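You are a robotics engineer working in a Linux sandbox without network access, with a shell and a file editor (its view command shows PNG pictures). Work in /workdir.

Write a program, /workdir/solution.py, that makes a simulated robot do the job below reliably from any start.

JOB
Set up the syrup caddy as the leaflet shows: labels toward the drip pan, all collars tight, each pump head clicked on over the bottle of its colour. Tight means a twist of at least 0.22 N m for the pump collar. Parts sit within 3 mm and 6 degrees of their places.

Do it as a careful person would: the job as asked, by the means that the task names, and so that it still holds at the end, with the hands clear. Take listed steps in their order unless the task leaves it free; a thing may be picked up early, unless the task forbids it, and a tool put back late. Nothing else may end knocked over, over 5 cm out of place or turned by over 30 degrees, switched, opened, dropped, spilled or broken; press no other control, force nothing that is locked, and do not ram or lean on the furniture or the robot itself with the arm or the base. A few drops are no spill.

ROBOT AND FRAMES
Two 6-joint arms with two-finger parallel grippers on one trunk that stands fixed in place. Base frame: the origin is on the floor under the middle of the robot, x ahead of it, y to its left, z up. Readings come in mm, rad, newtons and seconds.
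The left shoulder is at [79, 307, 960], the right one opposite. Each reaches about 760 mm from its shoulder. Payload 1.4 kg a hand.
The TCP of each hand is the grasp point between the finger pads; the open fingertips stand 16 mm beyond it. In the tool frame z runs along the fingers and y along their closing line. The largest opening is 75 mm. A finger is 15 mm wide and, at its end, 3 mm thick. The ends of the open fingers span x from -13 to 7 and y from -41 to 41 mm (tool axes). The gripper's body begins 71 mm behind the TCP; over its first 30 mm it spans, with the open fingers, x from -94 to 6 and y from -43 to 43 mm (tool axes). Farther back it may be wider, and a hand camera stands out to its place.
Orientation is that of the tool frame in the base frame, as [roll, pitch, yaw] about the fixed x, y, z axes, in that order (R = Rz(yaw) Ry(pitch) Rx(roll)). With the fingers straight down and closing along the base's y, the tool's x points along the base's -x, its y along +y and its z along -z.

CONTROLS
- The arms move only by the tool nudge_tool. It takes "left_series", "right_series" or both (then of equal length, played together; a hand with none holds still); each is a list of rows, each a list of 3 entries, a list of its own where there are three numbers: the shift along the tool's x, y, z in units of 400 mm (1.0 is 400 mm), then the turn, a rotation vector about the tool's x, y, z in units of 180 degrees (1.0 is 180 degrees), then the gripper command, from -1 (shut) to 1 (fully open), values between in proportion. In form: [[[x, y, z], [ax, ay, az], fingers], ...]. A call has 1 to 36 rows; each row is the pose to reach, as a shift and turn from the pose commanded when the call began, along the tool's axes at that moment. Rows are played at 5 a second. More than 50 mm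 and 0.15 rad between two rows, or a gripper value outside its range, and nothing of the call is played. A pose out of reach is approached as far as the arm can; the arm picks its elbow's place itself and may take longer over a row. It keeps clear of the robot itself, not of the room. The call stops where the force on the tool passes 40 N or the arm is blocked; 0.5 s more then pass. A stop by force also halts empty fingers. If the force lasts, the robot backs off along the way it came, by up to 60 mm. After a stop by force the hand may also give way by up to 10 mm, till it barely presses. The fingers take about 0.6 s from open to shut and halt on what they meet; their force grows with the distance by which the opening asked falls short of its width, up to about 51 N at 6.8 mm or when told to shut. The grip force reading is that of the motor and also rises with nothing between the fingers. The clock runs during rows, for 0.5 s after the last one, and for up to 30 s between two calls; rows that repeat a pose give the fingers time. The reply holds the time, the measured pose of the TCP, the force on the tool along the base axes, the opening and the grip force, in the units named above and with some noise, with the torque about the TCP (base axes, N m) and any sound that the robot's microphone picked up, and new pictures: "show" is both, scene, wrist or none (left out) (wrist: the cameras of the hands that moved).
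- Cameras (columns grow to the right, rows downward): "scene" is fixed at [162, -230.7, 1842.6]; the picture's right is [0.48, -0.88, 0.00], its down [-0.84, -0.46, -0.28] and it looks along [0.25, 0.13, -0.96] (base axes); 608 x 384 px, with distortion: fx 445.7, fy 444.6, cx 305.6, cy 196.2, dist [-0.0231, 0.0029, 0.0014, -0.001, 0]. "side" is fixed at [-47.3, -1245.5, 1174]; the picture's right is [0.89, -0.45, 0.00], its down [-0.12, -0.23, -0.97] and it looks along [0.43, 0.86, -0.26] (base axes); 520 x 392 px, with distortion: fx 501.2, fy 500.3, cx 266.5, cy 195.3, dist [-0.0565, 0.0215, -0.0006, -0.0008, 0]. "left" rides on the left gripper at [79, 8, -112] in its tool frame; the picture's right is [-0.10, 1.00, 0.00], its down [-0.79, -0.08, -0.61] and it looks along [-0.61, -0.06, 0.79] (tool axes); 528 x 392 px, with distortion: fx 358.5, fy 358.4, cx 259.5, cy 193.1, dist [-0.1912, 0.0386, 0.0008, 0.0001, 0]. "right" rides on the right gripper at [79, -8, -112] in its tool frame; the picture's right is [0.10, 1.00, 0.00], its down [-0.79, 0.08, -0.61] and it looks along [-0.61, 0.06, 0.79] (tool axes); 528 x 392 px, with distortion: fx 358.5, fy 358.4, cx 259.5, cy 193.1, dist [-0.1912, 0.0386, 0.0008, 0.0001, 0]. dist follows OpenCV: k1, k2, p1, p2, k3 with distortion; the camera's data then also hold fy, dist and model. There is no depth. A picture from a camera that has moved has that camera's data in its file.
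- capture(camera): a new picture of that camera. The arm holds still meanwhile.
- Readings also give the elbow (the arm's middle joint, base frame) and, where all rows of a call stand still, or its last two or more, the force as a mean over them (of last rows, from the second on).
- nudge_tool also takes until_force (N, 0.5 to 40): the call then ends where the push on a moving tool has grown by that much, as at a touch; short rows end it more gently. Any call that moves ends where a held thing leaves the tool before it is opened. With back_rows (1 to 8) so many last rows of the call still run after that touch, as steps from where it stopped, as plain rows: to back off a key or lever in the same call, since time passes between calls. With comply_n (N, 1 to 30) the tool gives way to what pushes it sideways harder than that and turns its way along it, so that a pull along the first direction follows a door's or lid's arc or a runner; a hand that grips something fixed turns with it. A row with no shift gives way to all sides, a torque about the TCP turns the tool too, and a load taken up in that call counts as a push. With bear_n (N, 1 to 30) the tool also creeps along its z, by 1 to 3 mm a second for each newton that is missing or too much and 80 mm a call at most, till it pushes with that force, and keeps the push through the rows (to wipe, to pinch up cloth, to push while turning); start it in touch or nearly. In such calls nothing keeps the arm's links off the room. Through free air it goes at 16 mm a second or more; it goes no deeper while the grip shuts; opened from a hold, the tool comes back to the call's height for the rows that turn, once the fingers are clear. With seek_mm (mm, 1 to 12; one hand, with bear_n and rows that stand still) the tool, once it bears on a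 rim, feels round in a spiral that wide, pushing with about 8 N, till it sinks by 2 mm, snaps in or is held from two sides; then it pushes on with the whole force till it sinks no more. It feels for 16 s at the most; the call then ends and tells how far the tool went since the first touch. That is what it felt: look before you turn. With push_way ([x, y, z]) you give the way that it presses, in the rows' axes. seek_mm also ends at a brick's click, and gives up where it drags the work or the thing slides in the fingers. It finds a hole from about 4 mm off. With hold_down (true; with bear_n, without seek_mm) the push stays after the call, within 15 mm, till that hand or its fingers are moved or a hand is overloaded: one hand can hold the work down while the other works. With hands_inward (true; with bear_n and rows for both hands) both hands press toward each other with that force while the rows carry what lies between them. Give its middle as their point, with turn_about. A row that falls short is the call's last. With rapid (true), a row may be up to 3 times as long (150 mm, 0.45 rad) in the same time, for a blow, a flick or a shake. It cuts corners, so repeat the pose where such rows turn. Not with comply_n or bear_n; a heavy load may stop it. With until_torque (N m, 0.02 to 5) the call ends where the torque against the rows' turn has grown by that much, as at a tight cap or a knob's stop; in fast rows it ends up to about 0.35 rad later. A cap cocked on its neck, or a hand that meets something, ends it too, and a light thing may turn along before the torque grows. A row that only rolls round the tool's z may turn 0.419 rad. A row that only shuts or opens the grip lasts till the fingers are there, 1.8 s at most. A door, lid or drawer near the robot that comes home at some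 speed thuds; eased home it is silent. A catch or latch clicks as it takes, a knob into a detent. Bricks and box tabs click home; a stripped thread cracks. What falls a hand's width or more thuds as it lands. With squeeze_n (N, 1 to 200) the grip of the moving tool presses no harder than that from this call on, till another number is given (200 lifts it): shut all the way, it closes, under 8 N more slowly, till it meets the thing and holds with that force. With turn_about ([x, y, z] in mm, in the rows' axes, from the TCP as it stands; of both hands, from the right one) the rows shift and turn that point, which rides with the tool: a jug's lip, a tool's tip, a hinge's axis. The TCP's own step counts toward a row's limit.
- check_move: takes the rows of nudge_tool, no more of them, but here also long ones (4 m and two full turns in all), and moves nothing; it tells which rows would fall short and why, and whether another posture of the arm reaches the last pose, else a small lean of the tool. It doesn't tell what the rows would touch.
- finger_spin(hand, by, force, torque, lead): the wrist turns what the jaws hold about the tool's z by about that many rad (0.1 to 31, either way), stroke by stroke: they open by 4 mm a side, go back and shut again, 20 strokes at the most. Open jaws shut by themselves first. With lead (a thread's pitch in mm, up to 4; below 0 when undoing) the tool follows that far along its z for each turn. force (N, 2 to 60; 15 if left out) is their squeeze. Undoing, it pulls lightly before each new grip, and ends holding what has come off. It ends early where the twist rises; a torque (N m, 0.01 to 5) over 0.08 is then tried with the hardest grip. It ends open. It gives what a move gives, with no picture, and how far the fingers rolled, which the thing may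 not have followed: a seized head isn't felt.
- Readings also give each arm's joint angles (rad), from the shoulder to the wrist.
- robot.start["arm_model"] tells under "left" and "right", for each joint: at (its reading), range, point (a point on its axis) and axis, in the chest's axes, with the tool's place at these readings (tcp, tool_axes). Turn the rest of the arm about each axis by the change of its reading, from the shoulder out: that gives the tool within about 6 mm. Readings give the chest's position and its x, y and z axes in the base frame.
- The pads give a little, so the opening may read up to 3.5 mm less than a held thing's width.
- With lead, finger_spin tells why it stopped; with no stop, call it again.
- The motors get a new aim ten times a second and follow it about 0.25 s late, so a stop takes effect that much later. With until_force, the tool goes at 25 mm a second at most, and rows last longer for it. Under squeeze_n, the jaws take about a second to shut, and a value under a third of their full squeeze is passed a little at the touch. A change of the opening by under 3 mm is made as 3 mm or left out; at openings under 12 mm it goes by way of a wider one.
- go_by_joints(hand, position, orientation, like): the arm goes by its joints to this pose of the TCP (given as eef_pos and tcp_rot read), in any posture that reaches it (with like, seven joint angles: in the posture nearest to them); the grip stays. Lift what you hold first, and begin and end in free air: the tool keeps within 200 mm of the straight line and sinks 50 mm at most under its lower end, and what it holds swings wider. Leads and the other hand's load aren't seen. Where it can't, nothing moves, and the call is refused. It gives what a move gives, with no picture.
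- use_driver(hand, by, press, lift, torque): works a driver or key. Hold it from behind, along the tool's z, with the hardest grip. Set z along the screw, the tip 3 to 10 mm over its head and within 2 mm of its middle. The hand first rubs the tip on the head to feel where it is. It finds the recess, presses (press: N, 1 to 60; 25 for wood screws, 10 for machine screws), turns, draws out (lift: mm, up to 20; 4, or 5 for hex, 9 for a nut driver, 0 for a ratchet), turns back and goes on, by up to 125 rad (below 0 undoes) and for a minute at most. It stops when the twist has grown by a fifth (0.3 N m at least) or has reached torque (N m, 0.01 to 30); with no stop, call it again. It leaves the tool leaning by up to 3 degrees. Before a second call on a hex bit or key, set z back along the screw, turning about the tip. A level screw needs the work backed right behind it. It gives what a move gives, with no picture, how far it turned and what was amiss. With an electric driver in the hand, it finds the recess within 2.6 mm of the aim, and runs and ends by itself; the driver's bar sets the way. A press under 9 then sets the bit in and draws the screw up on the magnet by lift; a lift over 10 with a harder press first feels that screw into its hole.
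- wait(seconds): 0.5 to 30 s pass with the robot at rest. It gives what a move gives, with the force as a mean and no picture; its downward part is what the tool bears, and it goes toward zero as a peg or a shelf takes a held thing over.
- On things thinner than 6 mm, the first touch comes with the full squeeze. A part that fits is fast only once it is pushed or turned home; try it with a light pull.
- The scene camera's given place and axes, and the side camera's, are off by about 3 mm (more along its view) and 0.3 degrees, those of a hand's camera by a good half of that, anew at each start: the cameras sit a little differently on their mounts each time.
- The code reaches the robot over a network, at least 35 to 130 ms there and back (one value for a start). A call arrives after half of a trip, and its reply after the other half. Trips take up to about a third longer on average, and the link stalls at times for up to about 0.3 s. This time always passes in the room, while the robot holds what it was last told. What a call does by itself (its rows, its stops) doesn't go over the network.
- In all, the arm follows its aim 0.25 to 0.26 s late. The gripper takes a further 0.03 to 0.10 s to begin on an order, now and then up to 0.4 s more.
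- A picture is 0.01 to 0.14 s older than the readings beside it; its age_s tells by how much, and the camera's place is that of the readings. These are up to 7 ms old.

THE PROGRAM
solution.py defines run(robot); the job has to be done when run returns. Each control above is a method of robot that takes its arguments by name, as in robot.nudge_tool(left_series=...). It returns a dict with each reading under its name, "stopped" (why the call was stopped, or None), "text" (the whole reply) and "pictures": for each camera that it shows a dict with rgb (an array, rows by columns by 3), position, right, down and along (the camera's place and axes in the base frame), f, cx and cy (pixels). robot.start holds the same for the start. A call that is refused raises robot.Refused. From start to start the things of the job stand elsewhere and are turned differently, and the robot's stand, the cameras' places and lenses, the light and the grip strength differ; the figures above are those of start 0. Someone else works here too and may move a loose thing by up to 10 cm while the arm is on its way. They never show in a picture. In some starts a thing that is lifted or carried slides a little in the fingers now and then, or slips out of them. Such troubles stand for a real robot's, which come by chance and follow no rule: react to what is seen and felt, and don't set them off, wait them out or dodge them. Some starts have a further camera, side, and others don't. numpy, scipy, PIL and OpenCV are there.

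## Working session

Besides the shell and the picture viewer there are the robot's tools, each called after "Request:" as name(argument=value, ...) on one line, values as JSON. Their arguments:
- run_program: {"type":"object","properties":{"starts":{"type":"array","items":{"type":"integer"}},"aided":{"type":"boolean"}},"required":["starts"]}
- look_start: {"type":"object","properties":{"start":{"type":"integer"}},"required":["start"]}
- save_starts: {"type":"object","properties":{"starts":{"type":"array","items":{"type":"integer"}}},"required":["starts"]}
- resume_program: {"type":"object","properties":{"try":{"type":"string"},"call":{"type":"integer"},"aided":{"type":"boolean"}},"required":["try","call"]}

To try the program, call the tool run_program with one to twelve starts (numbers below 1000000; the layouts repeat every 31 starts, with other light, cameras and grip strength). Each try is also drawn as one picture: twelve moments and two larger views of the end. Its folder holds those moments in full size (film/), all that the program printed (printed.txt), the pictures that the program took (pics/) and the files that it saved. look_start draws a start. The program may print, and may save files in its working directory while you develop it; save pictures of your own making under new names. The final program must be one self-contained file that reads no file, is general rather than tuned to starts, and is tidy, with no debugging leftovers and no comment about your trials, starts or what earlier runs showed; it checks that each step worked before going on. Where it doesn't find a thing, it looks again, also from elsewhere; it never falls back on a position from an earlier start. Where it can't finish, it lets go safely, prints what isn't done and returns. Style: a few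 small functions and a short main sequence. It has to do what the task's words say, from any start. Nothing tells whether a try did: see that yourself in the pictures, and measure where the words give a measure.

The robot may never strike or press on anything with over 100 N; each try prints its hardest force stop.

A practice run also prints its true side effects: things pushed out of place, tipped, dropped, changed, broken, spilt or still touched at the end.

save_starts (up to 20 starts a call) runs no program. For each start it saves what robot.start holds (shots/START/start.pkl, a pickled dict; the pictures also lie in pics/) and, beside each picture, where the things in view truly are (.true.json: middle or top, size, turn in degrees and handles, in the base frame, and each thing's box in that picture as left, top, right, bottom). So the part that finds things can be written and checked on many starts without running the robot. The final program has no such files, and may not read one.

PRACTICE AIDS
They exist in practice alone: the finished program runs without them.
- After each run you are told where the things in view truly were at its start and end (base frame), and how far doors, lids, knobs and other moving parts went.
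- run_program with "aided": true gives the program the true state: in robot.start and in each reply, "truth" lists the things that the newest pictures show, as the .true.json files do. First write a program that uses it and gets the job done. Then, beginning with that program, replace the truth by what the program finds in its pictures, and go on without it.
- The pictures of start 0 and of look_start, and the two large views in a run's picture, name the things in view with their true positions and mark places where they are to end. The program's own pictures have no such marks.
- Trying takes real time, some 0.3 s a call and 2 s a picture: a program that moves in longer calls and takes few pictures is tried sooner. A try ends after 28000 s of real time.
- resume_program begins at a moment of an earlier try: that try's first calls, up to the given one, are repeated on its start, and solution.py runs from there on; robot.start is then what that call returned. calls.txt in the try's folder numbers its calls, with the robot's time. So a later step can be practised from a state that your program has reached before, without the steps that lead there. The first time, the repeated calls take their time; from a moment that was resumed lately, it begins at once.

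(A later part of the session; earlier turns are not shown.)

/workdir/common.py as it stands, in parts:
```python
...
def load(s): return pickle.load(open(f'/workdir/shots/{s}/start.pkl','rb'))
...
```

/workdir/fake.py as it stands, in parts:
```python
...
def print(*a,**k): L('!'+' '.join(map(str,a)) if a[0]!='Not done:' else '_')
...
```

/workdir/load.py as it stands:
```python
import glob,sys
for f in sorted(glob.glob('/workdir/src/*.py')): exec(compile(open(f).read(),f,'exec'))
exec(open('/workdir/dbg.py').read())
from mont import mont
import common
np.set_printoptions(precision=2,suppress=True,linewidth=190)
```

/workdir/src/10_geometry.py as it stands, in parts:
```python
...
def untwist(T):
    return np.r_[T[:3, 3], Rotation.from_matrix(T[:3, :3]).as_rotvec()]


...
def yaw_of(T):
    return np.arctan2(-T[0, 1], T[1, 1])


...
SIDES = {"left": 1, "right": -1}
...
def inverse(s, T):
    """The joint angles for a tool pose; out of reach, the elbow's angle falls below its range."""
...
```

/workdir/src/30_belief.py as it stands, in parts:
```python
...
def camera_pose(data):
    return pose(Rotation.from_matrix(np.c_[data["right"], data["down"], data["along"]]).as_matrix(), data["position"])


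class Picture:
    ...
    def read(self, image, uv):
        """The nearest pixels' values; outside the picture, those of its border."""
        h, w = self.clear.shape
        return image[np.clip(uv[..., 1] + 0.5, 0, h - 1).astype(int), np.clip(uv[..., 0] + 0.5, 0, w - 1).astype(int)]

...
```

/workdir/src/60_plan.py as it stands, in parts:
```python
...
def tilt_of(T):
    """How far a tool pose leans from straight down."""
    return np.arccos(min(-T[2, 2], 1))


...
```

Request:
run_program(starts=[238,240,243,244])

```text
start 238: the program ran to its end; ended at 487 s after 284 calls; force stops 0; side effects: none; picture: runs/038_start238/film.png
truly, at the start (base frame, mm): syrup caddy middle [555.0, -87.0, 761.0], turned 85.0 degrees; yellow syrup bottle middle [554.0, 101.0, 803.0], turned 23.0 degrees; syrup pump middle [439.0, -329.0, 819.0], turned -90.0 degrees; red syrup bottle middle [494.0, 227.0, 803.0], turned 101.0 degrees; syrup pump middle [499.0, -329.0, 819.0], turned -90.0 degrees; blue syrup bottle middle [393.0, 347.0, 803.0], turned -154.0 degrees; syrup pump middle [559.0, -329.0, 819.0], turned -90.0 degrees; steel drip pan middle [378.0, -81.0, 749.0], turned 59.0 degrees; pump collar middle [340.0, 239.0, 748.0], turned -33.0 degrees; yellow pump head middle [633.0, 107.0, 752.0], turned -179.0 degrees; pump collar middle [401.0, 112.0, 748.0], turned 70.0 degrees; red pump head middle [616.0, 181.0, 752.0], turned 0.0 degrees; pump collar middle [560.0, 232.0, 748.0], turned 170.0 degrees; blue pump head middle [322.0, 169.0, 752.0], turned 41.0 degrees; pump rack middle [499.0, -329.0, 796.0], turned 0.0 degrees; white welcome box lid flap middle [495.0, 409.0, 741.0], turned to 0.0 degrees (shut 90.0, open 0.0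)
truly, at the end (base frame, mm): syrup caddy middle [474.0, -118.0, 761.0], turned 94.0 degrees; yellow syrup bottle middle [452.0, -197.0, 815.0], turned 94.0 degrees; syrup pump middle [453.0, -197.0, 845.0], turned -72.0 degrees; red syrup bottle middle [446.0, -120.0, 815.0], turned 94.0 degrees; syrup pump middle [499.0, -329.0, 819.0], turned -90.0 degrees; blue syrup bottle middle [440.0, -43.0, 815.0], turned 94.0 degrees; syrup pump middle [559.0, -329.0, 819.0], turned -90.0 degrees; steel drip pan middle [511.0, -115.0, 761.0], turned 95.0 degrees; pump collar middle [340.0, 239.0, 748.0], turned -33.0 degrees; yellow pump head middle [633.0, 107.0, 752.0], turned -179.0 degrees; pump collar middle [401.0, 112.0, 748.0], turned 70.0 degrees; red pump head middle [616.0, 181.0, 752.0], turned 0.0 degrees; pump collar middle [560.0, 232.0, 748.0], turned 170.0 degrees; blue pump head middle [322.0, 169.0, 752.0], turned 41.0 degrees; white welcome box right lid wing middle [394.0, 512.0, 741.0], turned to 0.0 degrees (shut 90.0, open 0.0); white welcome box right back ear middle [385.0, 626.0, 741.0], turned to 0.0 degrees (shut 90.0, open 0.0)
truly, parts that move: white welcome box lid flap turns from 90 (shut) to 0 (open) degrees: 0 at the start, 0 to 0 on the way, 0 at the end; white welcome box right lid wing turns from 90 (shut) to 0 (open) degrees: 0 at the start, 0 to 0 on the way, 0 at the end; white welcome box right back ear turns from 90 (shut) to 0 (open) degrees: 0 at the start, 0 to 0 on the way, 0 at the end; white welcome box lid turns from 90 (shut) to 0 (open) degrees: 0 at the start, 0 to 0 on the way, 0 at the end
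Trouble in the step 'lay the drip pan in': the caddy has moved
Trouble in the step 'lay the drip pan in': the caddy has moved
Trouble in the step 'lay the drip pan in': the arm fell short

start 240: the program ran to its end; ended at 350 s after 205 calls; force stops 0; side effects: none; picture: runs/038_start240/film.png
truly, at the start (base frame, mm): syrup caddy middle [549.0, -180.0, 761.0], turned -102.0 degrees; yellow syrup bottle middle [504.0, 22.0, 803.0], turned -57.0 degrees; syrup pump middle [372.0, -421.0, 819.0], turned -74.0 degrees; red syrup bottle middle [561.0, 189.0, 803.0], turned -50.0 degrees; syrup pump middle [430.0, -404.0, 819.0], turned -74.0 degrees; blue syrup bottle middle [454.0, 207.0, 803.0], turned -8.0 degrees; syrup pump middle [488.0, -388.0, 819.0], turned -74.0 degrees; steel drip pan middle [398.0, -183.0, 749.0], turned -92.0 degrees; pump collar middle [311.0, 64.0, 748.0], turned 121.0 degrees; yellow pump head middle [371.0, 301.0, 752.0], turned -168.0 degrees; pump collar middle [328.0, -16.0, 748.0], turned -52.0 degrees; red pump head middle [424.0, 54.0, 752.0], turned -44.0 degrees; pump collar middle [328.0, -123.0, 748.0], turned -38.0 degrees; blue pump head middle [343.0, 203.0, 752.0], turned -82.0 degrees; pump rack middle [430.0, -404.0, 796.0], turned 16.0 degrees; white welcome box lid flap middle [495.0, 309.0, 741.0], turned to 0.0 degrees (shut 90.0, open 0.0)
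truly, at the end (base frame, mm): syrup caddy middle [441.0, -189.0, 761.0], turned -98.0 degrees; yellow syrup bottle middle [479.0, -117.0, 815.0], turned -98.0 degrees; syrup pump middle [480.0, -116.0, 845.0], turned -38.0 degrees; red syrup bottle middle [469.0, -193.0, 815.0], turned -99.0 degrees; syrup pump middle [430.0, -404.0, 819.0], turned -74.0 degrees; blue syrup bottle middle [459.0, -270.0, 815.0], turned -98.0 degrees; syrup pump middle [488.0, -388.0, 819.0], turned -74.0 degrees; steel drip pan middle [404.0, -185.0, 761.0], turned -97.0 degrees; pump collar middle [311.0, 64.0, 748.0], turned 121.0 degrees; yellow pump head middle [371.0, 301.0, 752.0], turned -168.0 degrees; pump collar middle [328.0, -16.0, 748.0], turned -52.0 degrees; red pump head middle [424.0, 54.0, 752.0], turned -44.0 degrees; pump collar middle [328.0, -123.0, 748.0], turned -38.0 degrees; blue pump head middle [343.0, 203.0, 752.0], turned -82.0 degrees; white welcome box right back ear middle [385.0, 526.0, 741.0], turned to 0.0 degrees (shut 90.0, open 0.0); pump rack middle [430.0, -404.0, 796.0], turned 16.0 degrees
truly, parts that move: white welcome box lid flap turns from 90 (shut) to 0 (open) degrees: 0 at the start, 0 to 0 on the way, 0 at the end; white welcome box right back ear turns from 90 (shut) to 0 (open) degrees: 0 at the start, 0 to 0 on the way, 0 at the end; white welcome box right lid wing turns from 90 (shut) to 0 (open) degrees: 0 at the start, 0 to 0 on the way, 0 at the end; white welcome box left lid wing turns from 90 (shut) to 0 (open) degrees: 0 at the start, 0 to 0 on the way, 0 at the end; white welcome box lid turns from 90 (shut) to 0 (open) degrees: 0 at the start, 0 to 0 on the way, 0 at the end

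start 243: the program ran to its end; ended at 503 s after 302 calls; force stops 0; side effects: none; picture: runs/038_start243/film.png
truly, at the start (base frame, mm): syrup caddy middle [560.0, 64.0, 761.0], turned -101.0 degrees; yellow syrup bottle middle [651.0, 292.0, 803.0], turned 52.0 degrees; syrup pump middle [444.0, -275.0, 819.0], turned -92.0 degrees; red syrup bottle middle [564.0, 331.0, 803.0], turned 97.0 degrees; syrup pump middle [504.0, -277.0, 819.0], turned -92.0 degrees; blue syrup bottle middle [462.0, 273.0, 803.0], turned 153.0 degrees; syrup pump middle [564.0, -279.0, 819.0], turned -92.0 degrees; steel drip pan middle [524.0, -156.0, 749.0], turned -19.0 degrees; pump collar middle [431.0, 139.0, 748.0], turned 70.0 degrees; yellow pump head middle [546.0, 252.0, 752.0], turned -93.0 degrees; pump collar middle [411.0, 356.0, 748.0], turned 102.0 degrees; red pump head middle [382.0, -15.0, 752.0], turned 38.0 degrees; pump collar middle [414.0, 59.0, 748.0], turned -132.0 degrees; blue pump head middle [377.0, 278.0, 752.0], turned -175.0 degrees; white welcome box right lid wing middle [445.0, 562.0, 741.0], turned to 0.0 degrees (shut 90.0, open 0.0); pump rack middle [504.0, -277.0, 796.0], turned -2.0 degrees
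truly, at the end (base frame, mm): syrup caddy middle [431.0, -11.0, 761.0], turned -99.0 degrees; yellow syrup bottle middle [471.0, 63.0, 815.0], turned -99.0 degrees; syrup pump middle [472.0, 63.0, 845.0], turned -53.0 degrees; red syrup bottle middle [458.0, -15.0, 815.0], turned -99.0 degrees; syrup pump middle [504.0, -277.0, 819.0], turned -92.0 degrees; blue syrup bottle middle [446.0, -92.0, 815.0], turned -98.0 degrees; syrup pump middle [564.0, -279.0, 819.0], turned -92.0 degrees; steel drip pan middle [394.0, -6.0, 761.0], turned 82.0 degrees; pump collar middle [517.0, -167.0, 748.0], turned 42.0 degrees; yellow pump head middle [546.0, 252.0, 752.0], turned -93.0 degrees; pump collar middle [411.0, 356.0, 748.0], turned 102.0 degrees; red pump head middle [364.0, -176.0, 752.0], turned -60.0 degrees; pump collar middle [377.0, 193.0, 748.0], turned -118.0 degrees; blue pump head middle [377.0, 278.0, 752.0], turned -175.0 degrees; white welcome box right lid wing middle [445.0, 562.0, 741.0], turned to 0.0 degrees (shut 90.0, open 0.0); white welcome box right back ear middle [435.0, 676.0, 741.0], turned to 0.0 degrees (shut 90.0, open 0.0)
truly, parts that move: white welcome box right lid wing turns from 90 (shut) to 0 (open) degrees: 0 at the start, 0 to 0 on the way, 0 at the end; white welcome box right back ear turns from 90 (shut) to 0 (open) degrees: 0 at the start, 0 to 0 on the way, 0 at the end; white welcome box lid flap turns from 90 (shut) to 0 (open) degrees: 0 at the start, 0 to 0 on the way, 0 at the end; white welcome box lid turns from 90 (shut) to 0 (open) degrees: 0 at the start, 0 to 0 on the way, 0 at the end
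Trouble in the step 'put a pump into the yellow bottle': stopped in row 1 (right hand): the held thing left the tool; the commanded pose is now the measured one

start 244: the program ran to its end; ended at 391 s after 217 calls; force stops 0; side effects: none; picture: runs/038_start244/film.png
truly, at the start (base frame, mm): syrup caddy middle [481.0, -83.0, 761.0], turned -90.0 degrees; yellow syrup bottle middle [439.0, 270.0, 803.0], turned -4.0 degrees; syrup pump middle [397.0, -334.0, 819.0], turned -89.0 degrees; red syrup bottle middle [513.0, 249.0, 803.0], turned 100.0 degrees; syrup pump middle [457.0, -333.0, 819.0], turned -89.0 degrees; blue syrup bottle middle [597.0, 86.0, 803.0], turned 69.0 degrees; syrup pump middle [517.0, -332.0, 819.0], turned -89.0 degrees; steel drip pan middle [344.0, -56.0, 749.0], turned 68.0 degrees; pump collar middle [386.0, 362.0, 748.0], turned 20.0 degrees; yellow pump head middle [355.0, 114.0, 752.0], turned -170.0 degrees; pump collar middle [520.0, 341.0, 748.0], turned -91.0 degrees; red pump head middle [420.0, 110.0, 752.0], turned -44.0 degrees; pump collar middle [527.0, 137.0, 748.0], turned 114.0 degrees; blue pump head middle [412.0, 194.0, 752.0], turned -65.0 degrees; pump rack middle [457.0, -333.0, 796.0], turned 1.0 degrees; white welcome box right lid wing middle [394.0, 512.0, 741.0], turned to 0.0 degrees (shut 90.0, open 0.0)
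truly, at the end (base frame, mm): syrup caddy middle [421.0, -137.0, 761.0], turned -87.0 degrees; yellow syrup bottle middle [445.0, -58.0, 815.0], turned -87.0 degrees; syrup pump middle [446.0, -58.0, 845.0], turned -54.0 degrees; red syrup bottle middle [450.0, -134.0, 815.0], turned -87.0 degrees; syrup pump middle [457.0, -333.0, 819.0], turned -89.0 degrees; blue syrup bottle middle [453.0, -213.0, 815.0], turned -87.0 degrees; syrup pump middle [517.0, -332.0, 819.0], turned -89.0 degrees; steel drip pan middle [384.0, -139.0, 761.0], turned 93.0 degrees; pump collar middle [386.0, 362.0, 748.0], turned 20.0 degrees; yellow pump head middle [355.0, 114.0, 752.0], turned -170.0 degrees; pump collar middle [520.0, 341.0, 748.0], turned -91.0 degrees; red pump head middle [420.0, 110.0, 752.0], turned -44.0 degrees; pump collar middle [527.0, 137.0, 748.0], turned 114.0 degrees; blue pump head middle [412.0, 194.0, 752.0], turned -65.0 degrees; white welcome box right lid wing middle [394.0, 512.0, 741.0], turned to 0.0 degrees (shut 90.0, open 0.0); white welcome box right back ear middle [385.0, 626.0, 741.0], turned to 0.0 degrees (shut 90.0, open 0.0)
truly, parts that move: white welcome box right lid wing turns from 90 (shut) to 0 (open) degrees: 0 at the start, 0 to 0 on the way, 0 at the end; white welcome box right back ear turns from 90 (shut) to 0 (open) degrees: 0 at the start, 0 to 0 on the way, 0 at the end; white welcome box lid flap turns from 90 (shut) to 0 (open) degrees: 0 at the start, 0 to 0 on the way, 0 at the end; white welcome box lid turns from 90 (shut) to 0 (open) degrees: 0 at the start, 0 to 0 on the way, 0 at the end
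Trouble in the step 'stand the red bottle in': the red bottle has moved
```

```bash
cd /workdir && cp old/solution_037.py solution.py; sed -n '/lay the drip/,/slide the caddy/p' runs/038_start238/say.txt | grep -v "   f \[" | cut -c1-175 | head -80
```

```text
[12 27s] == lay the drip pan in real 32 cpu 7
[12 27s] drag [-30. -20.]
[15 34s]   look caddy q=0.80 | caddy 0.80
[17 36s]   look caddy q=0.73 | caddy 0.73
[19 40s]   reached miss [ 0.4 -0.  -1.3]
[23 46s]    tw tip[493.7 -61.4 769.5] lag[-0.9 -1.6 -0.3] F[0.0, 1.3, 1.1] M[-0.07, 0.01, 0.03] w30.2
[24 47s]    tw tip[493.4 -61.  769.5] lag[ 0.2 -0.9 -0.3] F[1.9, 0.2, -0.3] M[-0.11, 0.14, -0.04] w30.2
[27 50s]   find bottle yellow [(1.2, 538, 100), (1.1, 549, 105)] was [546.1 100.5] 0.40
[27 50s]   look caddy q=0.78 | caddy 0.78
[30 54s]   look caddy q=0.80 | caddy 0.80
[30 54s]   dragged, off [-1.4 -7.6] over 21.19
[30 54s] pick pan right tilt 25 cost 5.04 to [ 556. -101.  752.]
[33 59s]   look pan q=0.75 | caddy 0.78
[35 62s]   look pan q=0.80 | caddy 0.81
[38 66s]   reached miss [1.6 0.5 0.4]
[40 69s]   picked w 39.50
[43 75s]   find head red [] was [609.4 195.1] -0.06
[43 75s]   find head blue [(1.07, 313, 224), (0.45, 331, 194)] was [303.8 181.4] -0.16
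[43 75s]   find collar None [(0.55, 277, 111), (0.33, 275, 66)] was [393.1 113.7] 0.02
[43 75s]   look pan q=0.83 | caddy 0.36 rel [  4.2 -19.4  33.2   2.8  -0.8   0. ]
[43 75s] XX the caddy has moved
[48 87s]   find caddy None [(1.53, 517, -99), (1.18, 520, -99)] was None None
[50 96s]   find head blue [(1.5, 304, 182)] was [313.6 223.4] 0.07
[50 96s]   look pan q=0.79 | caddy 0.86
[56 104s]   look pan q=0.74 | caddy 0.78
[56 104s] drag [-15. -20.]
[59 110s]   find bottle yellow [(1.2, 540, 98), (1.12, 545, 109)] was [538.9 102.6] 0.32
[59 110s]   look caddy q=0.83 | caddy 0.83
[61 112s]   look caddy q=0.78 | caddy 0.78
[65 118s]   reached miss [-0.9 -0.4  1. ]
[68 122s]    tw tip[479.8 -68.3 766.8] lag[ 0.2 -2.7 -0.2] F[-2.4, -1.4, -1.2] M[0.23, -0.32, 0.15] w30.2
[69 123s]    tw tip[480.  -68.2 766.8] lag[-0.1 -0.4 -0.7] F[-0.4, -0.5, 0.4] M[0.14, -0.13, 0.08] w30.2
[72 126s]   look caddy q=0.75 | caddy 0.75
[75 130s]   look caddy q=0.82 | caddy 0.82
[75 130s]   dragged, off [ -3.1 -11.7] over 0.00
[75 130s] pick pan right tilt 25 cost 3.00 to [ 544. -106.  752.]
[78 135s]   look pan q=0.78 | caddy 0.74
[80 137s]   look pan q=0.76 | caddy 0.80
[81 139s]   reached miss [0.4 0.5 0.3]
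[83 143s]   picked w 39.20
[86 149s]   find head blue [(1.25, 307, 207), (0.88, 315, 195)] was [304.3 184.1] 0.08
[86 149s]   find collar None [(0.64, 263, 65), (0.6, 263, 132)] was [393.3 115.1] -0.10
[86 149s]   look pan q=0.82 | caddy 0.38 rel [ 4.2 -6.7 24.2  5.8 -0.9  0.1]
[86 149s] XX the caddy has moved
[90 155s] XX the arm fell short
[93 164s]   find caddy None [(1.63, 505, -105), (1.3, 508, -106)] was None None
[95 172s]   look pan q=0.77 | caddy 0.87
[101 180s]   find head yellow [] was [625.4  93.2] 0.32
[101 180s]   look pan q=0.86 | caddy 0.71
[101 180s] pick pan right tilt 25 cost 2.94 to [ 543. -106.  752.]
[103 182s]   look pan q=0.88 | caddy 0.75
[105 185s]   look pan q=0.85 | caddy 0.90
[109 191s]   reached miss [ 1.  -0.9  0.2]
[111 194s]   picked w 39.20
[114 201s]   find head blue [(1.34, 300, 202), (1.25, 301, 201)] was [306.8 207.6] 0.22
[114 201s]   look pan q=0.82 | caddy 0.54 rel [ 2.2  2.7 25.7  7.4 -0.9 -0. ]
[119 209s]   lined [-0.4  1.5 19.3  7.7  0.1 -0.1]
[125 222s]    h [ 0.1  0.1 -1.2 -0.2 -0.5 -0.2]
[125 222s]   fitted [ 0.1  0.1 -1.2 -0.2 -0.5 -0.2] tip[ 544.1 -104.4  762.2] lag[-8.5 -0.8 -8.8] F[-0.4, -1.4, 2.6] M[0.15, 0.1, 0.01] w39.2
[129 226s]   find head blue [(1.18, 297, 189), (1.14, 302, 181)] was [299.7 201.9] -0.12
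[129 226s]   look pan q=0.90 | caddy 0.82
[132 232s]   look pan q=0.83 | caddy 0.80
[132 232s] == slide the caddy within reach real 294 cpu 32
```

```bash
cd /workdir && sed -n '/^SIDES/,$p' src/10_geometry.py; cat > t88.py <<'EOF'
exec(open('/workdir/t32.py').read().split("class C")[0])
for f in sorted(glob.glob('runs/038_start238/o/*.pkl')):
    n=int(f[-8:-4])
    if not 30<=n<=135: continue
    d=pickle.load(open(f,'rb'));S=d['post'];A=d['pre']
    if not S['side']: continue
    s=SIDES[S['side']]
    reading=camera_pose(d['data'])@inv(S['mount'])
    print(n,'q',inverse(s,reading),'jump',(untwist(inv(A['cam'])@S['cam'])*[1,1,1,57,57,57]).round(1),'tool',S['tool'][:3,3].round(),'yaw',round(np.degrees(yaw_of(S['tool']))),'tilt',round(np.degrees(tilt_of(S['tool']))))
EOF
python3 t88.py; python3 show.py 038_start238 43 86 114 129
```

```text
SIDES = {"left": 1, "right": -1}
LOW = np.array([-2.583, -1.536, 0.45, -1.536, 0.035, -2.059])
HIGH = np.array([3.019, 2.059, 3.054, 1.536, 3.107, 2.059])
REST = np.array([0, 0, 1, 1, 1, 0]) * np.pi / 2
JOINT_PLACES = np.array([[60, 300, 920], [80, 300, 960], [80, 300, 1224],
                         [325, 300, 1284], [325, 300, 1210], [325, 300, 1175]], float)


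def forward(s, q):
    """The tool's pose and the joints' screws (6 x 6, base frame) for the arm on side s."""
    axes = np.array([[0, 0, -s], [0, 1, 0], [0, 1, 0], [0, 1, 0], [s, 0, 0], [0, 0, s]], float)
    T, places, ways = np.eye(4), [], []
    for place, axis, angle in zip(JOINT_PLACES * [1, s, 1], axes, q - REST):
        places.append(carry(T, place))
        ways.append(T[:3, :3] @ axis)
        R = rot(axis * angle)
        T = T @ pose(R, place - R @ place)
    return T @ pointing((281, 300 * s, 1043.7), 0, 0), np.c_[np.cross(places, ways), ways].T


def inverse(s, T):
    """The joint angles for a tool pose; out of reach, the elbow's angle falls below its range."""
    x, z = T[:3, 0], T[:3, 2]
    wrist = T[:3, 3] - 44 * x - 166.3 * z - [60, 300 * s, 960]
    heading = np.arctan2(wrist[1], wrist[0])
    out = np.array([np.cos(heading), np.sin(heading), 0])
    pitch = np.arctan2(-z @ out, -z[2])
    lean = np.arcsin(np.clip(z[1] * out[0] - z[0] * out[1], -1, 1))
    far, high = np.hypot(*wrist[:2]) - 20 + 74 * np.sin(pitch), wrist[2] + 74 * np.cos(pitch)
    upper, lower = 264, np.hypot(245, 60)
    bend = np.arccos(np.clip((far ** 2 + high ** 2 - upper ** 2 - lower ** 2) / (2 * upper * lower), -1, 1))
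    q2 = np.arctan2(far, high) - np.arctan2(lower * np.sin(bend), upper + lower * np.cos(bend))
    q3 = bend + np.arctan2(60, 245)
    ahead = out * np.cos(pitch) - UP * np.sin(pitch)
    roll = np.arctan2(np.linalg.det([ahead, x, z]), -ahead @ x)
    return np.array([-s * heading, q2, q3, pitch + np.pi - q2 - q3, s * lean + np.pi / 2, s * roll])


30 q [0.42 0.27 1.73 0.68 1.56 0.08] jump [-0.   0.1 -0.2 -0.   0.1  0.1] tool [ 416. -135.  920.] yaw 24 tilt 20
33 q [ 0.5   0.17  2.32  0.17  1.34 -0.43] jump [-0.8  0.2 -1.  -0.1 -0.  -0.1] tool [ 339. -133.  819.] yaw 59 tilt 25
35 q [ 0.51  0.28  2.33  0.06  1.35 -0.42] jump [-0.   0.  -0.2 -0.  -0.   0. ] tool [ 341. -127.  790.] yaw 59 tilt 24
43 q [ 0.22  1.24  0.54  1.2   1.11 -1.22] jump [ 0.2  0.8  0.5 -0.2 -0.   0. ] tool [ 574. -146.  810.] yaw 87 tilt 26
50 q [ 0.75  0.75  1.59  0.3   1.42 -0.21] jump [-1.3 -0.2 -0.8  0.1 -0.  -0.2] tool [411.  29. 779.] yaw 60 tilt 24
56 q [ 0.73  0.65  1.65  0.32  1.41 -0.23] jump [-0.4  0.5  1.6  0.1  0.1 -0.2] tool [404.  24. 808.] yaw 61 tilt 25
59 q [0.63 0.52 1.79 0.23 1.93 0.67] jump [ 0.3  0.1 -0.2 -0.   0.1  0. ] tool [462. -52. 834.] yaw -3 tilt 35
61 q [0.62 0.6  1.79 0.14 1.92 0.65] jump [ 0.2 -0.3 -0.5  0.1  0.1  0. ] tool [473. -54. 808.] yaw -3 tilt 36
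72 q [0.63 0.47 1.93 0.13 1.92 0.61] jump [-0.  -0.3 -0.3  0.1  0.1 -0. ] tool [445. -69. 824.] yaw -1 tilt 36
75 q [0.42 0.21 1.8  0.68 1.57 0.08] jump [-0.  -0.1 -0.  -0.   0.   0. ] tool [ 404. -142.  921.] yaw 23 tilt 20
78 q [ 0.77  0.78  1.36  0.47  1.44 -0.2 ] jump [-0.7  0.3 -0.7  0.1 -0.1 -0.2] tool [430.  60. 823.] yaw 60 tilt 25
80 q [ 0.77  0.86  1.35  0.41  1.44 -0.19] jump [-0.1  0.2 -0.3  0.1 -0.  -0. ] tool [432.  67. 789.] yaw 60 tilt 25
86 q [ 0.3   1.21  0.62  1.16  1.09 -1.17] jump [-0.2 -0.1 -0.1 -0.  -0.  -0. ] tool [ 553. -107.  801.] yaw 90 tilt 27
95 q [0.83 0.68 1.68 0.24 1.69 0.34] jump [ 0.5 -0.1 -0.4  0.   0.1 -0.1] tool [393.  39. 788.] yaw 30 tilt 26
101 q [0.83 0.58 1.73 0.3  1.7  0.33] jump [ 0.1 -0.3 -0.3  0.1 -0.1 -0.1] tool [383.  25. 814.] yaw 30 tilt 25
103 q [0.81 0.58 1.71 0.32 1.68 0.33] jump [-0.2  0.7  0.3 -0.2 -0.1  0. ] tool [385.  29. 821.] yaw 30 tilt 26
105 q [0.81 0.66 1.69 0.24 1.68 0.33] jump [-0.5 -0.1 -0.   0.1 -0.  -0. ] tool [394.  35. 793.] yaw 30 tilt 26
114 q [ 0.29  1.2   0.64  1.18  1.09 -1.18] jump [2.1 0.2 0.7 0.  0.2 0.5] tool [ 545. -109.  804.] yaw 90 tilt 27
129 q [ 0.27  0.95  1.02  0.93  1.12 -1.2 ] jump [ 0.  -0.6  1.1 -0.1  0.3 -0.1] tool [ 544. -125.  826.] yaw 90 tilt 26
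132 q [0.4  0.46 1.56 0.7  1.57 0.08] jump [ 0.5 -0.1 -0.   0.   0.1 -0. ] tool [ 457. -130.  899.] yaw 22 tilt 19
135 q [0.63 0.46 1.9  0.16 1.91 0.61] jump [-0.   0.  -0.   0.   0.1  0. ] tool [446. -66. 833.] yaw 0 tilt 35
```

View /workdir/view/a.png

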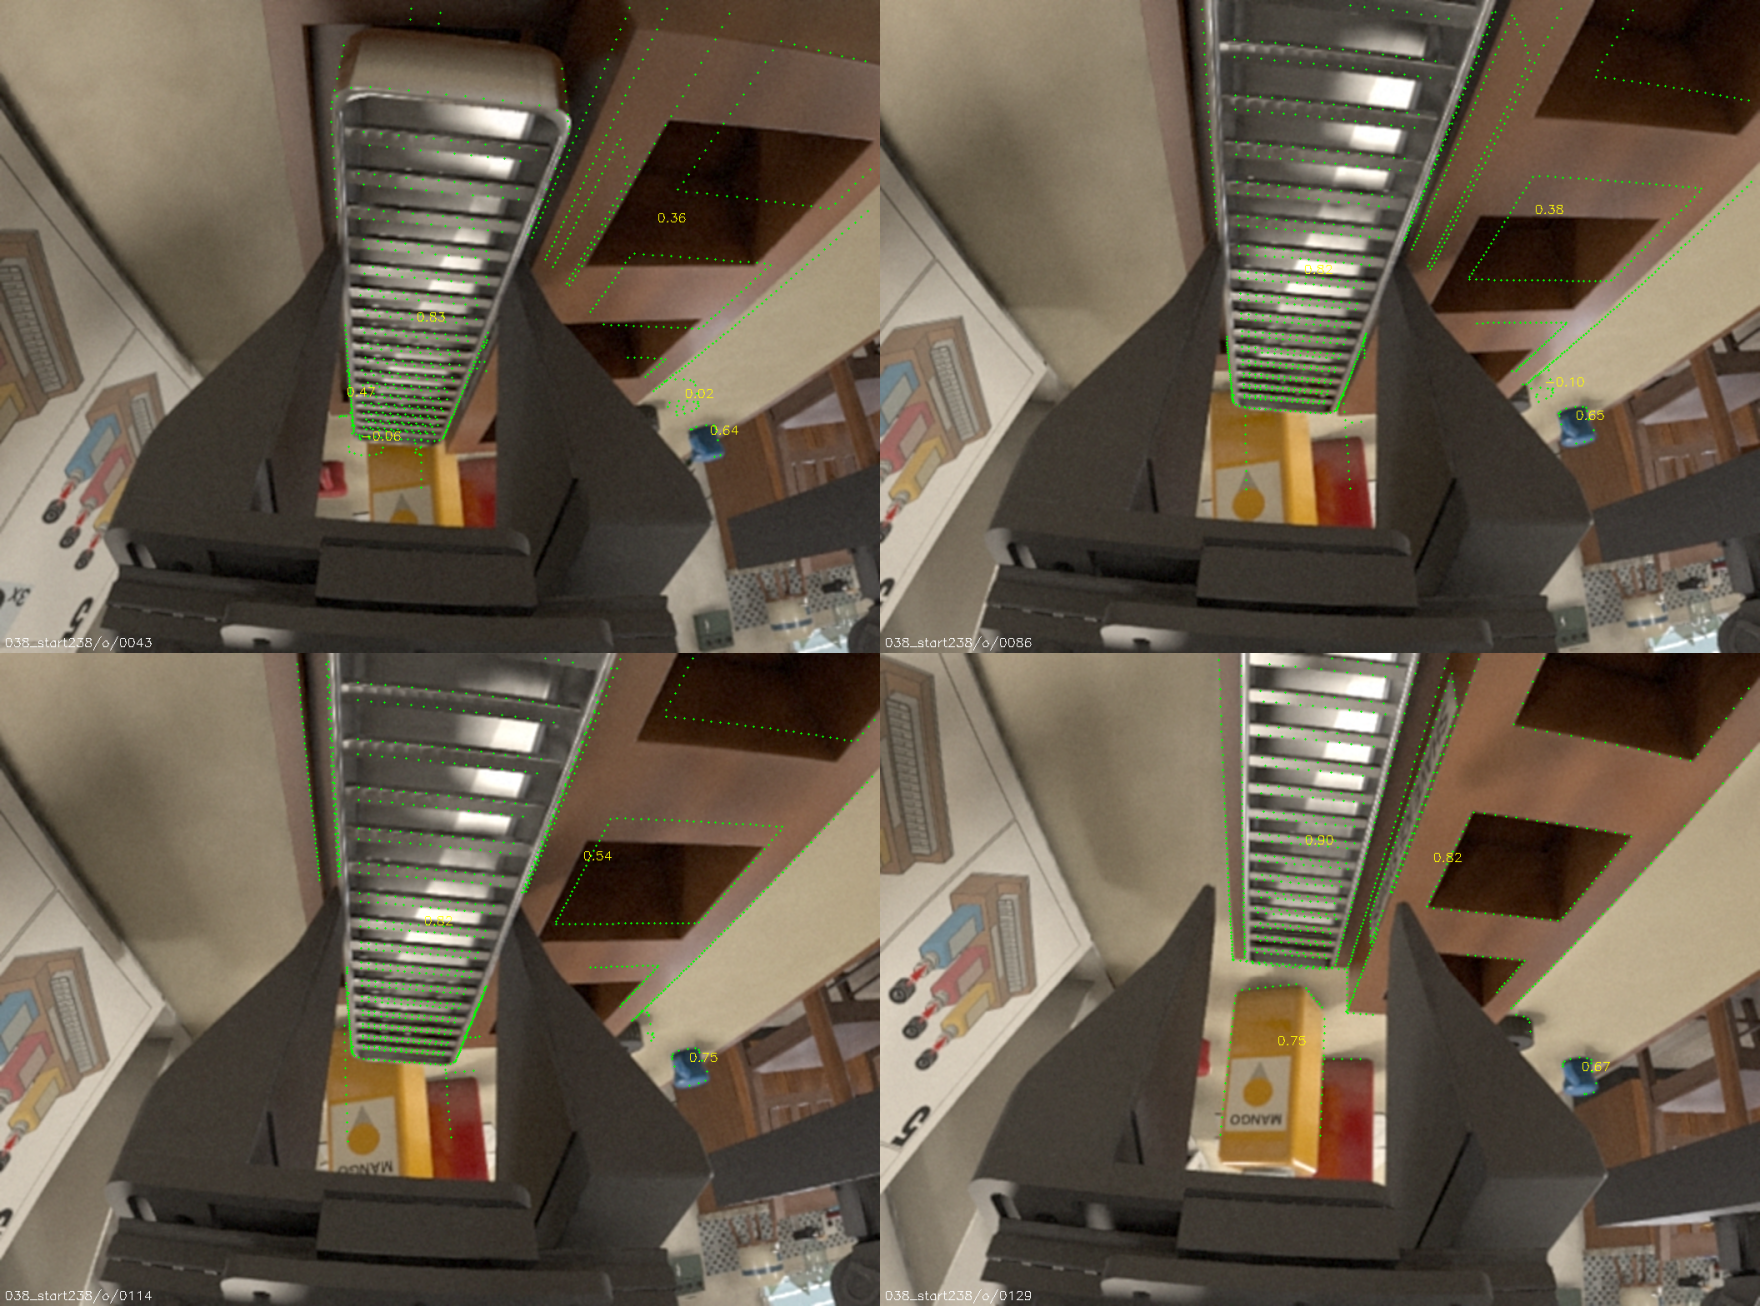

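```bash
cd /workdir && cat > t89.py <<'EOF'
exec(open('/workdir/t32.py').read().split("class C")[0])
for f in sorted(glob.glob('runs/038_start238/o/*.pkl')):
    n=int(f[-8:-4])
    if not 30<=n<=135: continue
    d=pickle.load(open(f,'rb'));S=d['post'];A=d['pre']
    if not S['side']: continue
    s=SIDES[S['side']]
    reading=camera_pose(d['data'])@inv(A['mount'])
    print(n,'q',inverse(s,reading),'belief-reading',(A['tool'][:3,3]-reading[:3,3]).round(1),'dq',((inverse(s,A['tool'])-inverse(s,reading))*1000).round(),'age',d['data'].get('age_s'))
EOF
python3 t89.py; sed -n 39,47p runs/038_start238/calls.txt;  sed -n 82,92p runs/038_start238/calls.txt; grep -n '!!' runs/038_start238/say.txt | cut -c1-300 | head
```

```text
30 q [0.42 0.27 1.73 0.68 1.56 0.08] belief-reading [-10.   -6.2 -11.8] dq [ 10.  51. -41.  91.  18. -55.] age 0.03
33 q [ 0.49  0.17  2.32  0.17  1.34 -0.43] belief-reading [ -8.2  -9.6 -12.7] dq [  1.  52. -34.  83.  16. -58.] age 0.054
35 q [ 0.51  0.28  2.33  0.06  1.35 -0.42] belief-reading [ -7.2 -11.3 -11.7] dq [ -5.  47. -37.  90.  11. -67.] age 0.043
43 q [ 0.22  1.24  0.53  1.2   1.11 -1.22] belief-reading [-11.8  -2.9  -5.9] dq [   5.  154. -295.  227.   13.  -53.] age 0.042
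50 q [ 0.75  0.75  1.59  0.3   1.42 -0.21] belief-reading [ -4.  -17.1 -15.9] dq [-11.  49. -52. 109.  11. -69.] age 0.03
56 q [ 0.73  0.65  1.65  0.32  1.41 -0.23] belief-reading [ -6.1 -14.5 -16.5] dq [ -4.  50. -48. 107.  12. -71.] age 0.046
59 q [0.63 0.52 1.79 0.23 1.93 0.67] belief-reading [ -5.6 -10.2 -16.7] dq [ -2.  60. -65. 105.   9. -74.] age 0.052
61 q [0.62 0.6  1.79 0.14 1.92 0.65] belief-reading [ -5.3 -10.3 -15.9] dq [ -3.  56. -67. 108.   9. -74.] age 0.04
72 q [0.63 0.47 1.93 0.13 1.92 0.61] belief-reading [ -4.3 -13.1 -16.6] dq [ -9.  57. -57.  99.   7. -75.] age 0.025
75 q [0.42 0.21 1.8  0.68 1.57 0.08] belief-reading [ -9.8  -4.7 -11.8] dq [ 12.  54. -42.  89.  16. -55.] age 0.052
78 q [ 0.77  0.78  1.36  0.48  1.44 -0.2 ] belief-reading [ -2.5 -15.3 -16.8] dq [ -9.  60. -70. 118.  12. -70.] age 0.049
80 q [ 0.77  0.86  1.35  0.41  1.44 -0.19] belief-reading [ -1.6 -17.3 -17.2] dq [-12.  62. -76. 125.  12. -77.] age 0.038
86 q [ 0.3   1.21  0.62  1.16  1.09 -1.17] belief-reading [-9.6 -2.8 -6.3] dq [   5.  148. -276.  218.   11.  -55.] age 0.043
95 q [0.83 0.68 1.68 0.24 1.69 0.34] belief-reading [ -0.9 -17.8 -17.1] dq [-14.  58. -62. 109.   9. -78.] age 0.037
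101 q [0.83 0.58 1.73 0.3  1.7  0.33] belief-reading [ -1.6 -17.  -17.1] dq [-12.  59. -57. 105.   9. -77.] age 0.043
103 q [0.81 0.58 1.71 0.32 1.68 0.33] belief-reading [ -4.5 -15.1 -17.6] dq [ -4.  59. -56. 107.  14. -75.] age 0.022
105 q [0.81 0.66 1.69 0.24 1.68 0.33] belief-reading [ -3.8 -14.9 -16.6] dq [ -5.  56. -61. 110.  12. -75.] age 0.035
114 q [ 0.29  1.2   0.64  1.18  1.09 -1.18] belief-reading [-10.   -2.3  -6.3] dq [   6.  141. -261.  213.   10.  -56.] age 0.031
129 q [ 0.27  0.95  1.02  0.93  1.12 -1.2 ] belief-reading [-12.3  -1.9  -9.6] dq [  8.  59. -86. 127.  10. -55.] age 0.029
132 q [0.4  0.46 1.56 0.7  1.57 0.08] belief-reading [ -9.7  -7.2 -10.8] dq [  3.  53. -55. 103.  10. -58.] age 0.043
135 q [0.63 0.46 1.9  0.16 1.91 0.61] belief-reading [ -4.6 -12.7 -16.1] dq [ -7.  55. -57. 100.  10. -74.] age 0.028
39 67.5 s nudge_tool
40 69.2 s nudge_tool
41 73.2 s nudge_tool
42 75.2 s nudge_tool
43 75.2 s capture
44 77.3 s nudge_tool
45 78.6 s nudge_tool
46 80.0 s nudge_tool
47 87.0 s nudge_tool
82 141.2 s nudge_tool
83 143.0 s nudge_tool
84 147.5 s nudge_tool
85 149.4 s nudge_tool
86 149.5 s capture
87 151.3 s nudge_tool
88 152.7 s nudge_tool
89 154.3 s nudge_tool
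90 155.2 s go_by_joints
91 156.6 s nudge_tool
92 163.6 s nudge_tool
```

```bash
cd /workdir && md5sum solution.py old/solution_037.py && ls src && wc -l src/*.py && cat mk.sh
```

```text
160b744299f3f8405cfa17315a23f5ef  solution.py
160b744299f3f8405cfa17315a23f5ef  old/solution_037.py
10_geometry.py
20_shapes.py
30_belief.py
40_find.py
50_arm.py
60_plan.py
70_cell.py
75_moves.py
80_steps.py
85_recover.py
90_main.py
  129 src/10_geometry.py
  146 src/20_shapes.py
  283 src/30_belief.py
  156 src/40_find.py
  168 src/50_arm.py
  119 src/60_plan.py
  249 src/70_cell.py
  120 src/75_moves.py
  564 src/80_steps.py
   45 src/85_recover.py
   80 src/90_main.py
 2059 total
#!/bin/bash
# ./mk.sh eN.py : experiment build (no main);  ./mk.sh dbg : main + logging;  ./mk.sh : final build
if [ "$1" = dbg ]; then cat src/*.py dbg.py dbg_run.py > solution.py
elif [ -n "$1" ]; then cat src/[1-8]*.py dbg.py $1 > solution.py; else cat src/*.py > solution.py; fi
python3 -m py_compile solution.py && wc -l solution.py
```

```bash
cd /workdir && ls runs | tail -30 && cat runs/037_start238/printed.txt && cat runs/037_start240/printed.txt && cat runs/037_start243/printed.txt
```

```text
033_start229
033_start230
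033_start231
033_start232
033_start233
033_start234
033_start235
034_start234
035_start226
035_start234
036_start40
036_start41
036_start42
036_start44
037_start236
037_start237
037_start238
037_start239
037_start240
037_start241
037_start242
037_start243
037_start244
037_start245
037_start246
037_start247
038_start238
038_start240
038_start243
038_start244
Trouble in the step 'lay the drip pan in': the caddy has moved
Trouble in the step 'lay the drip pan in': the pan has moved
Trouble in the step 'lay the drip pan in': the pan does not sit right
Trouble in the step 'lay the drip pan in': there is no way to reach the pan or its place
Trouble in the step 'lay the drip pan in': there is no way to reach the pan or its place
Not done: lay the drip pan in
Not done: slide the caddy within reach
Not done: stand the yellow bottle in
Not done: stand the red bottle in
Not done: stand the blue bottle in
Not done: put a pump into the yellow bottle
Not done: put a pump into the red bottle
Not done: put a pump into the blue bottle
Not done: put a collar on the yellow bottle
Not done: put a collar on the red bottle
Not done: put a collar on the blue bottle
Not done: tighten the yellow bottle's collar
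Not done: tighten the red bottle's collar
Not done: tighten the blue bottle's collar
Not done: click the yellow head on
Not done: click the red head on
Not done: click the blue head on
Trouble in the step 'stand the red bottle in': the red bottle does not go all the way down
Trouble in the step 'stand the yellow bottle in': the yellow bottle does not go all the way down
Trouble in the step 'stand the yellow bottle in': the yellow bottle does not show where it was
```

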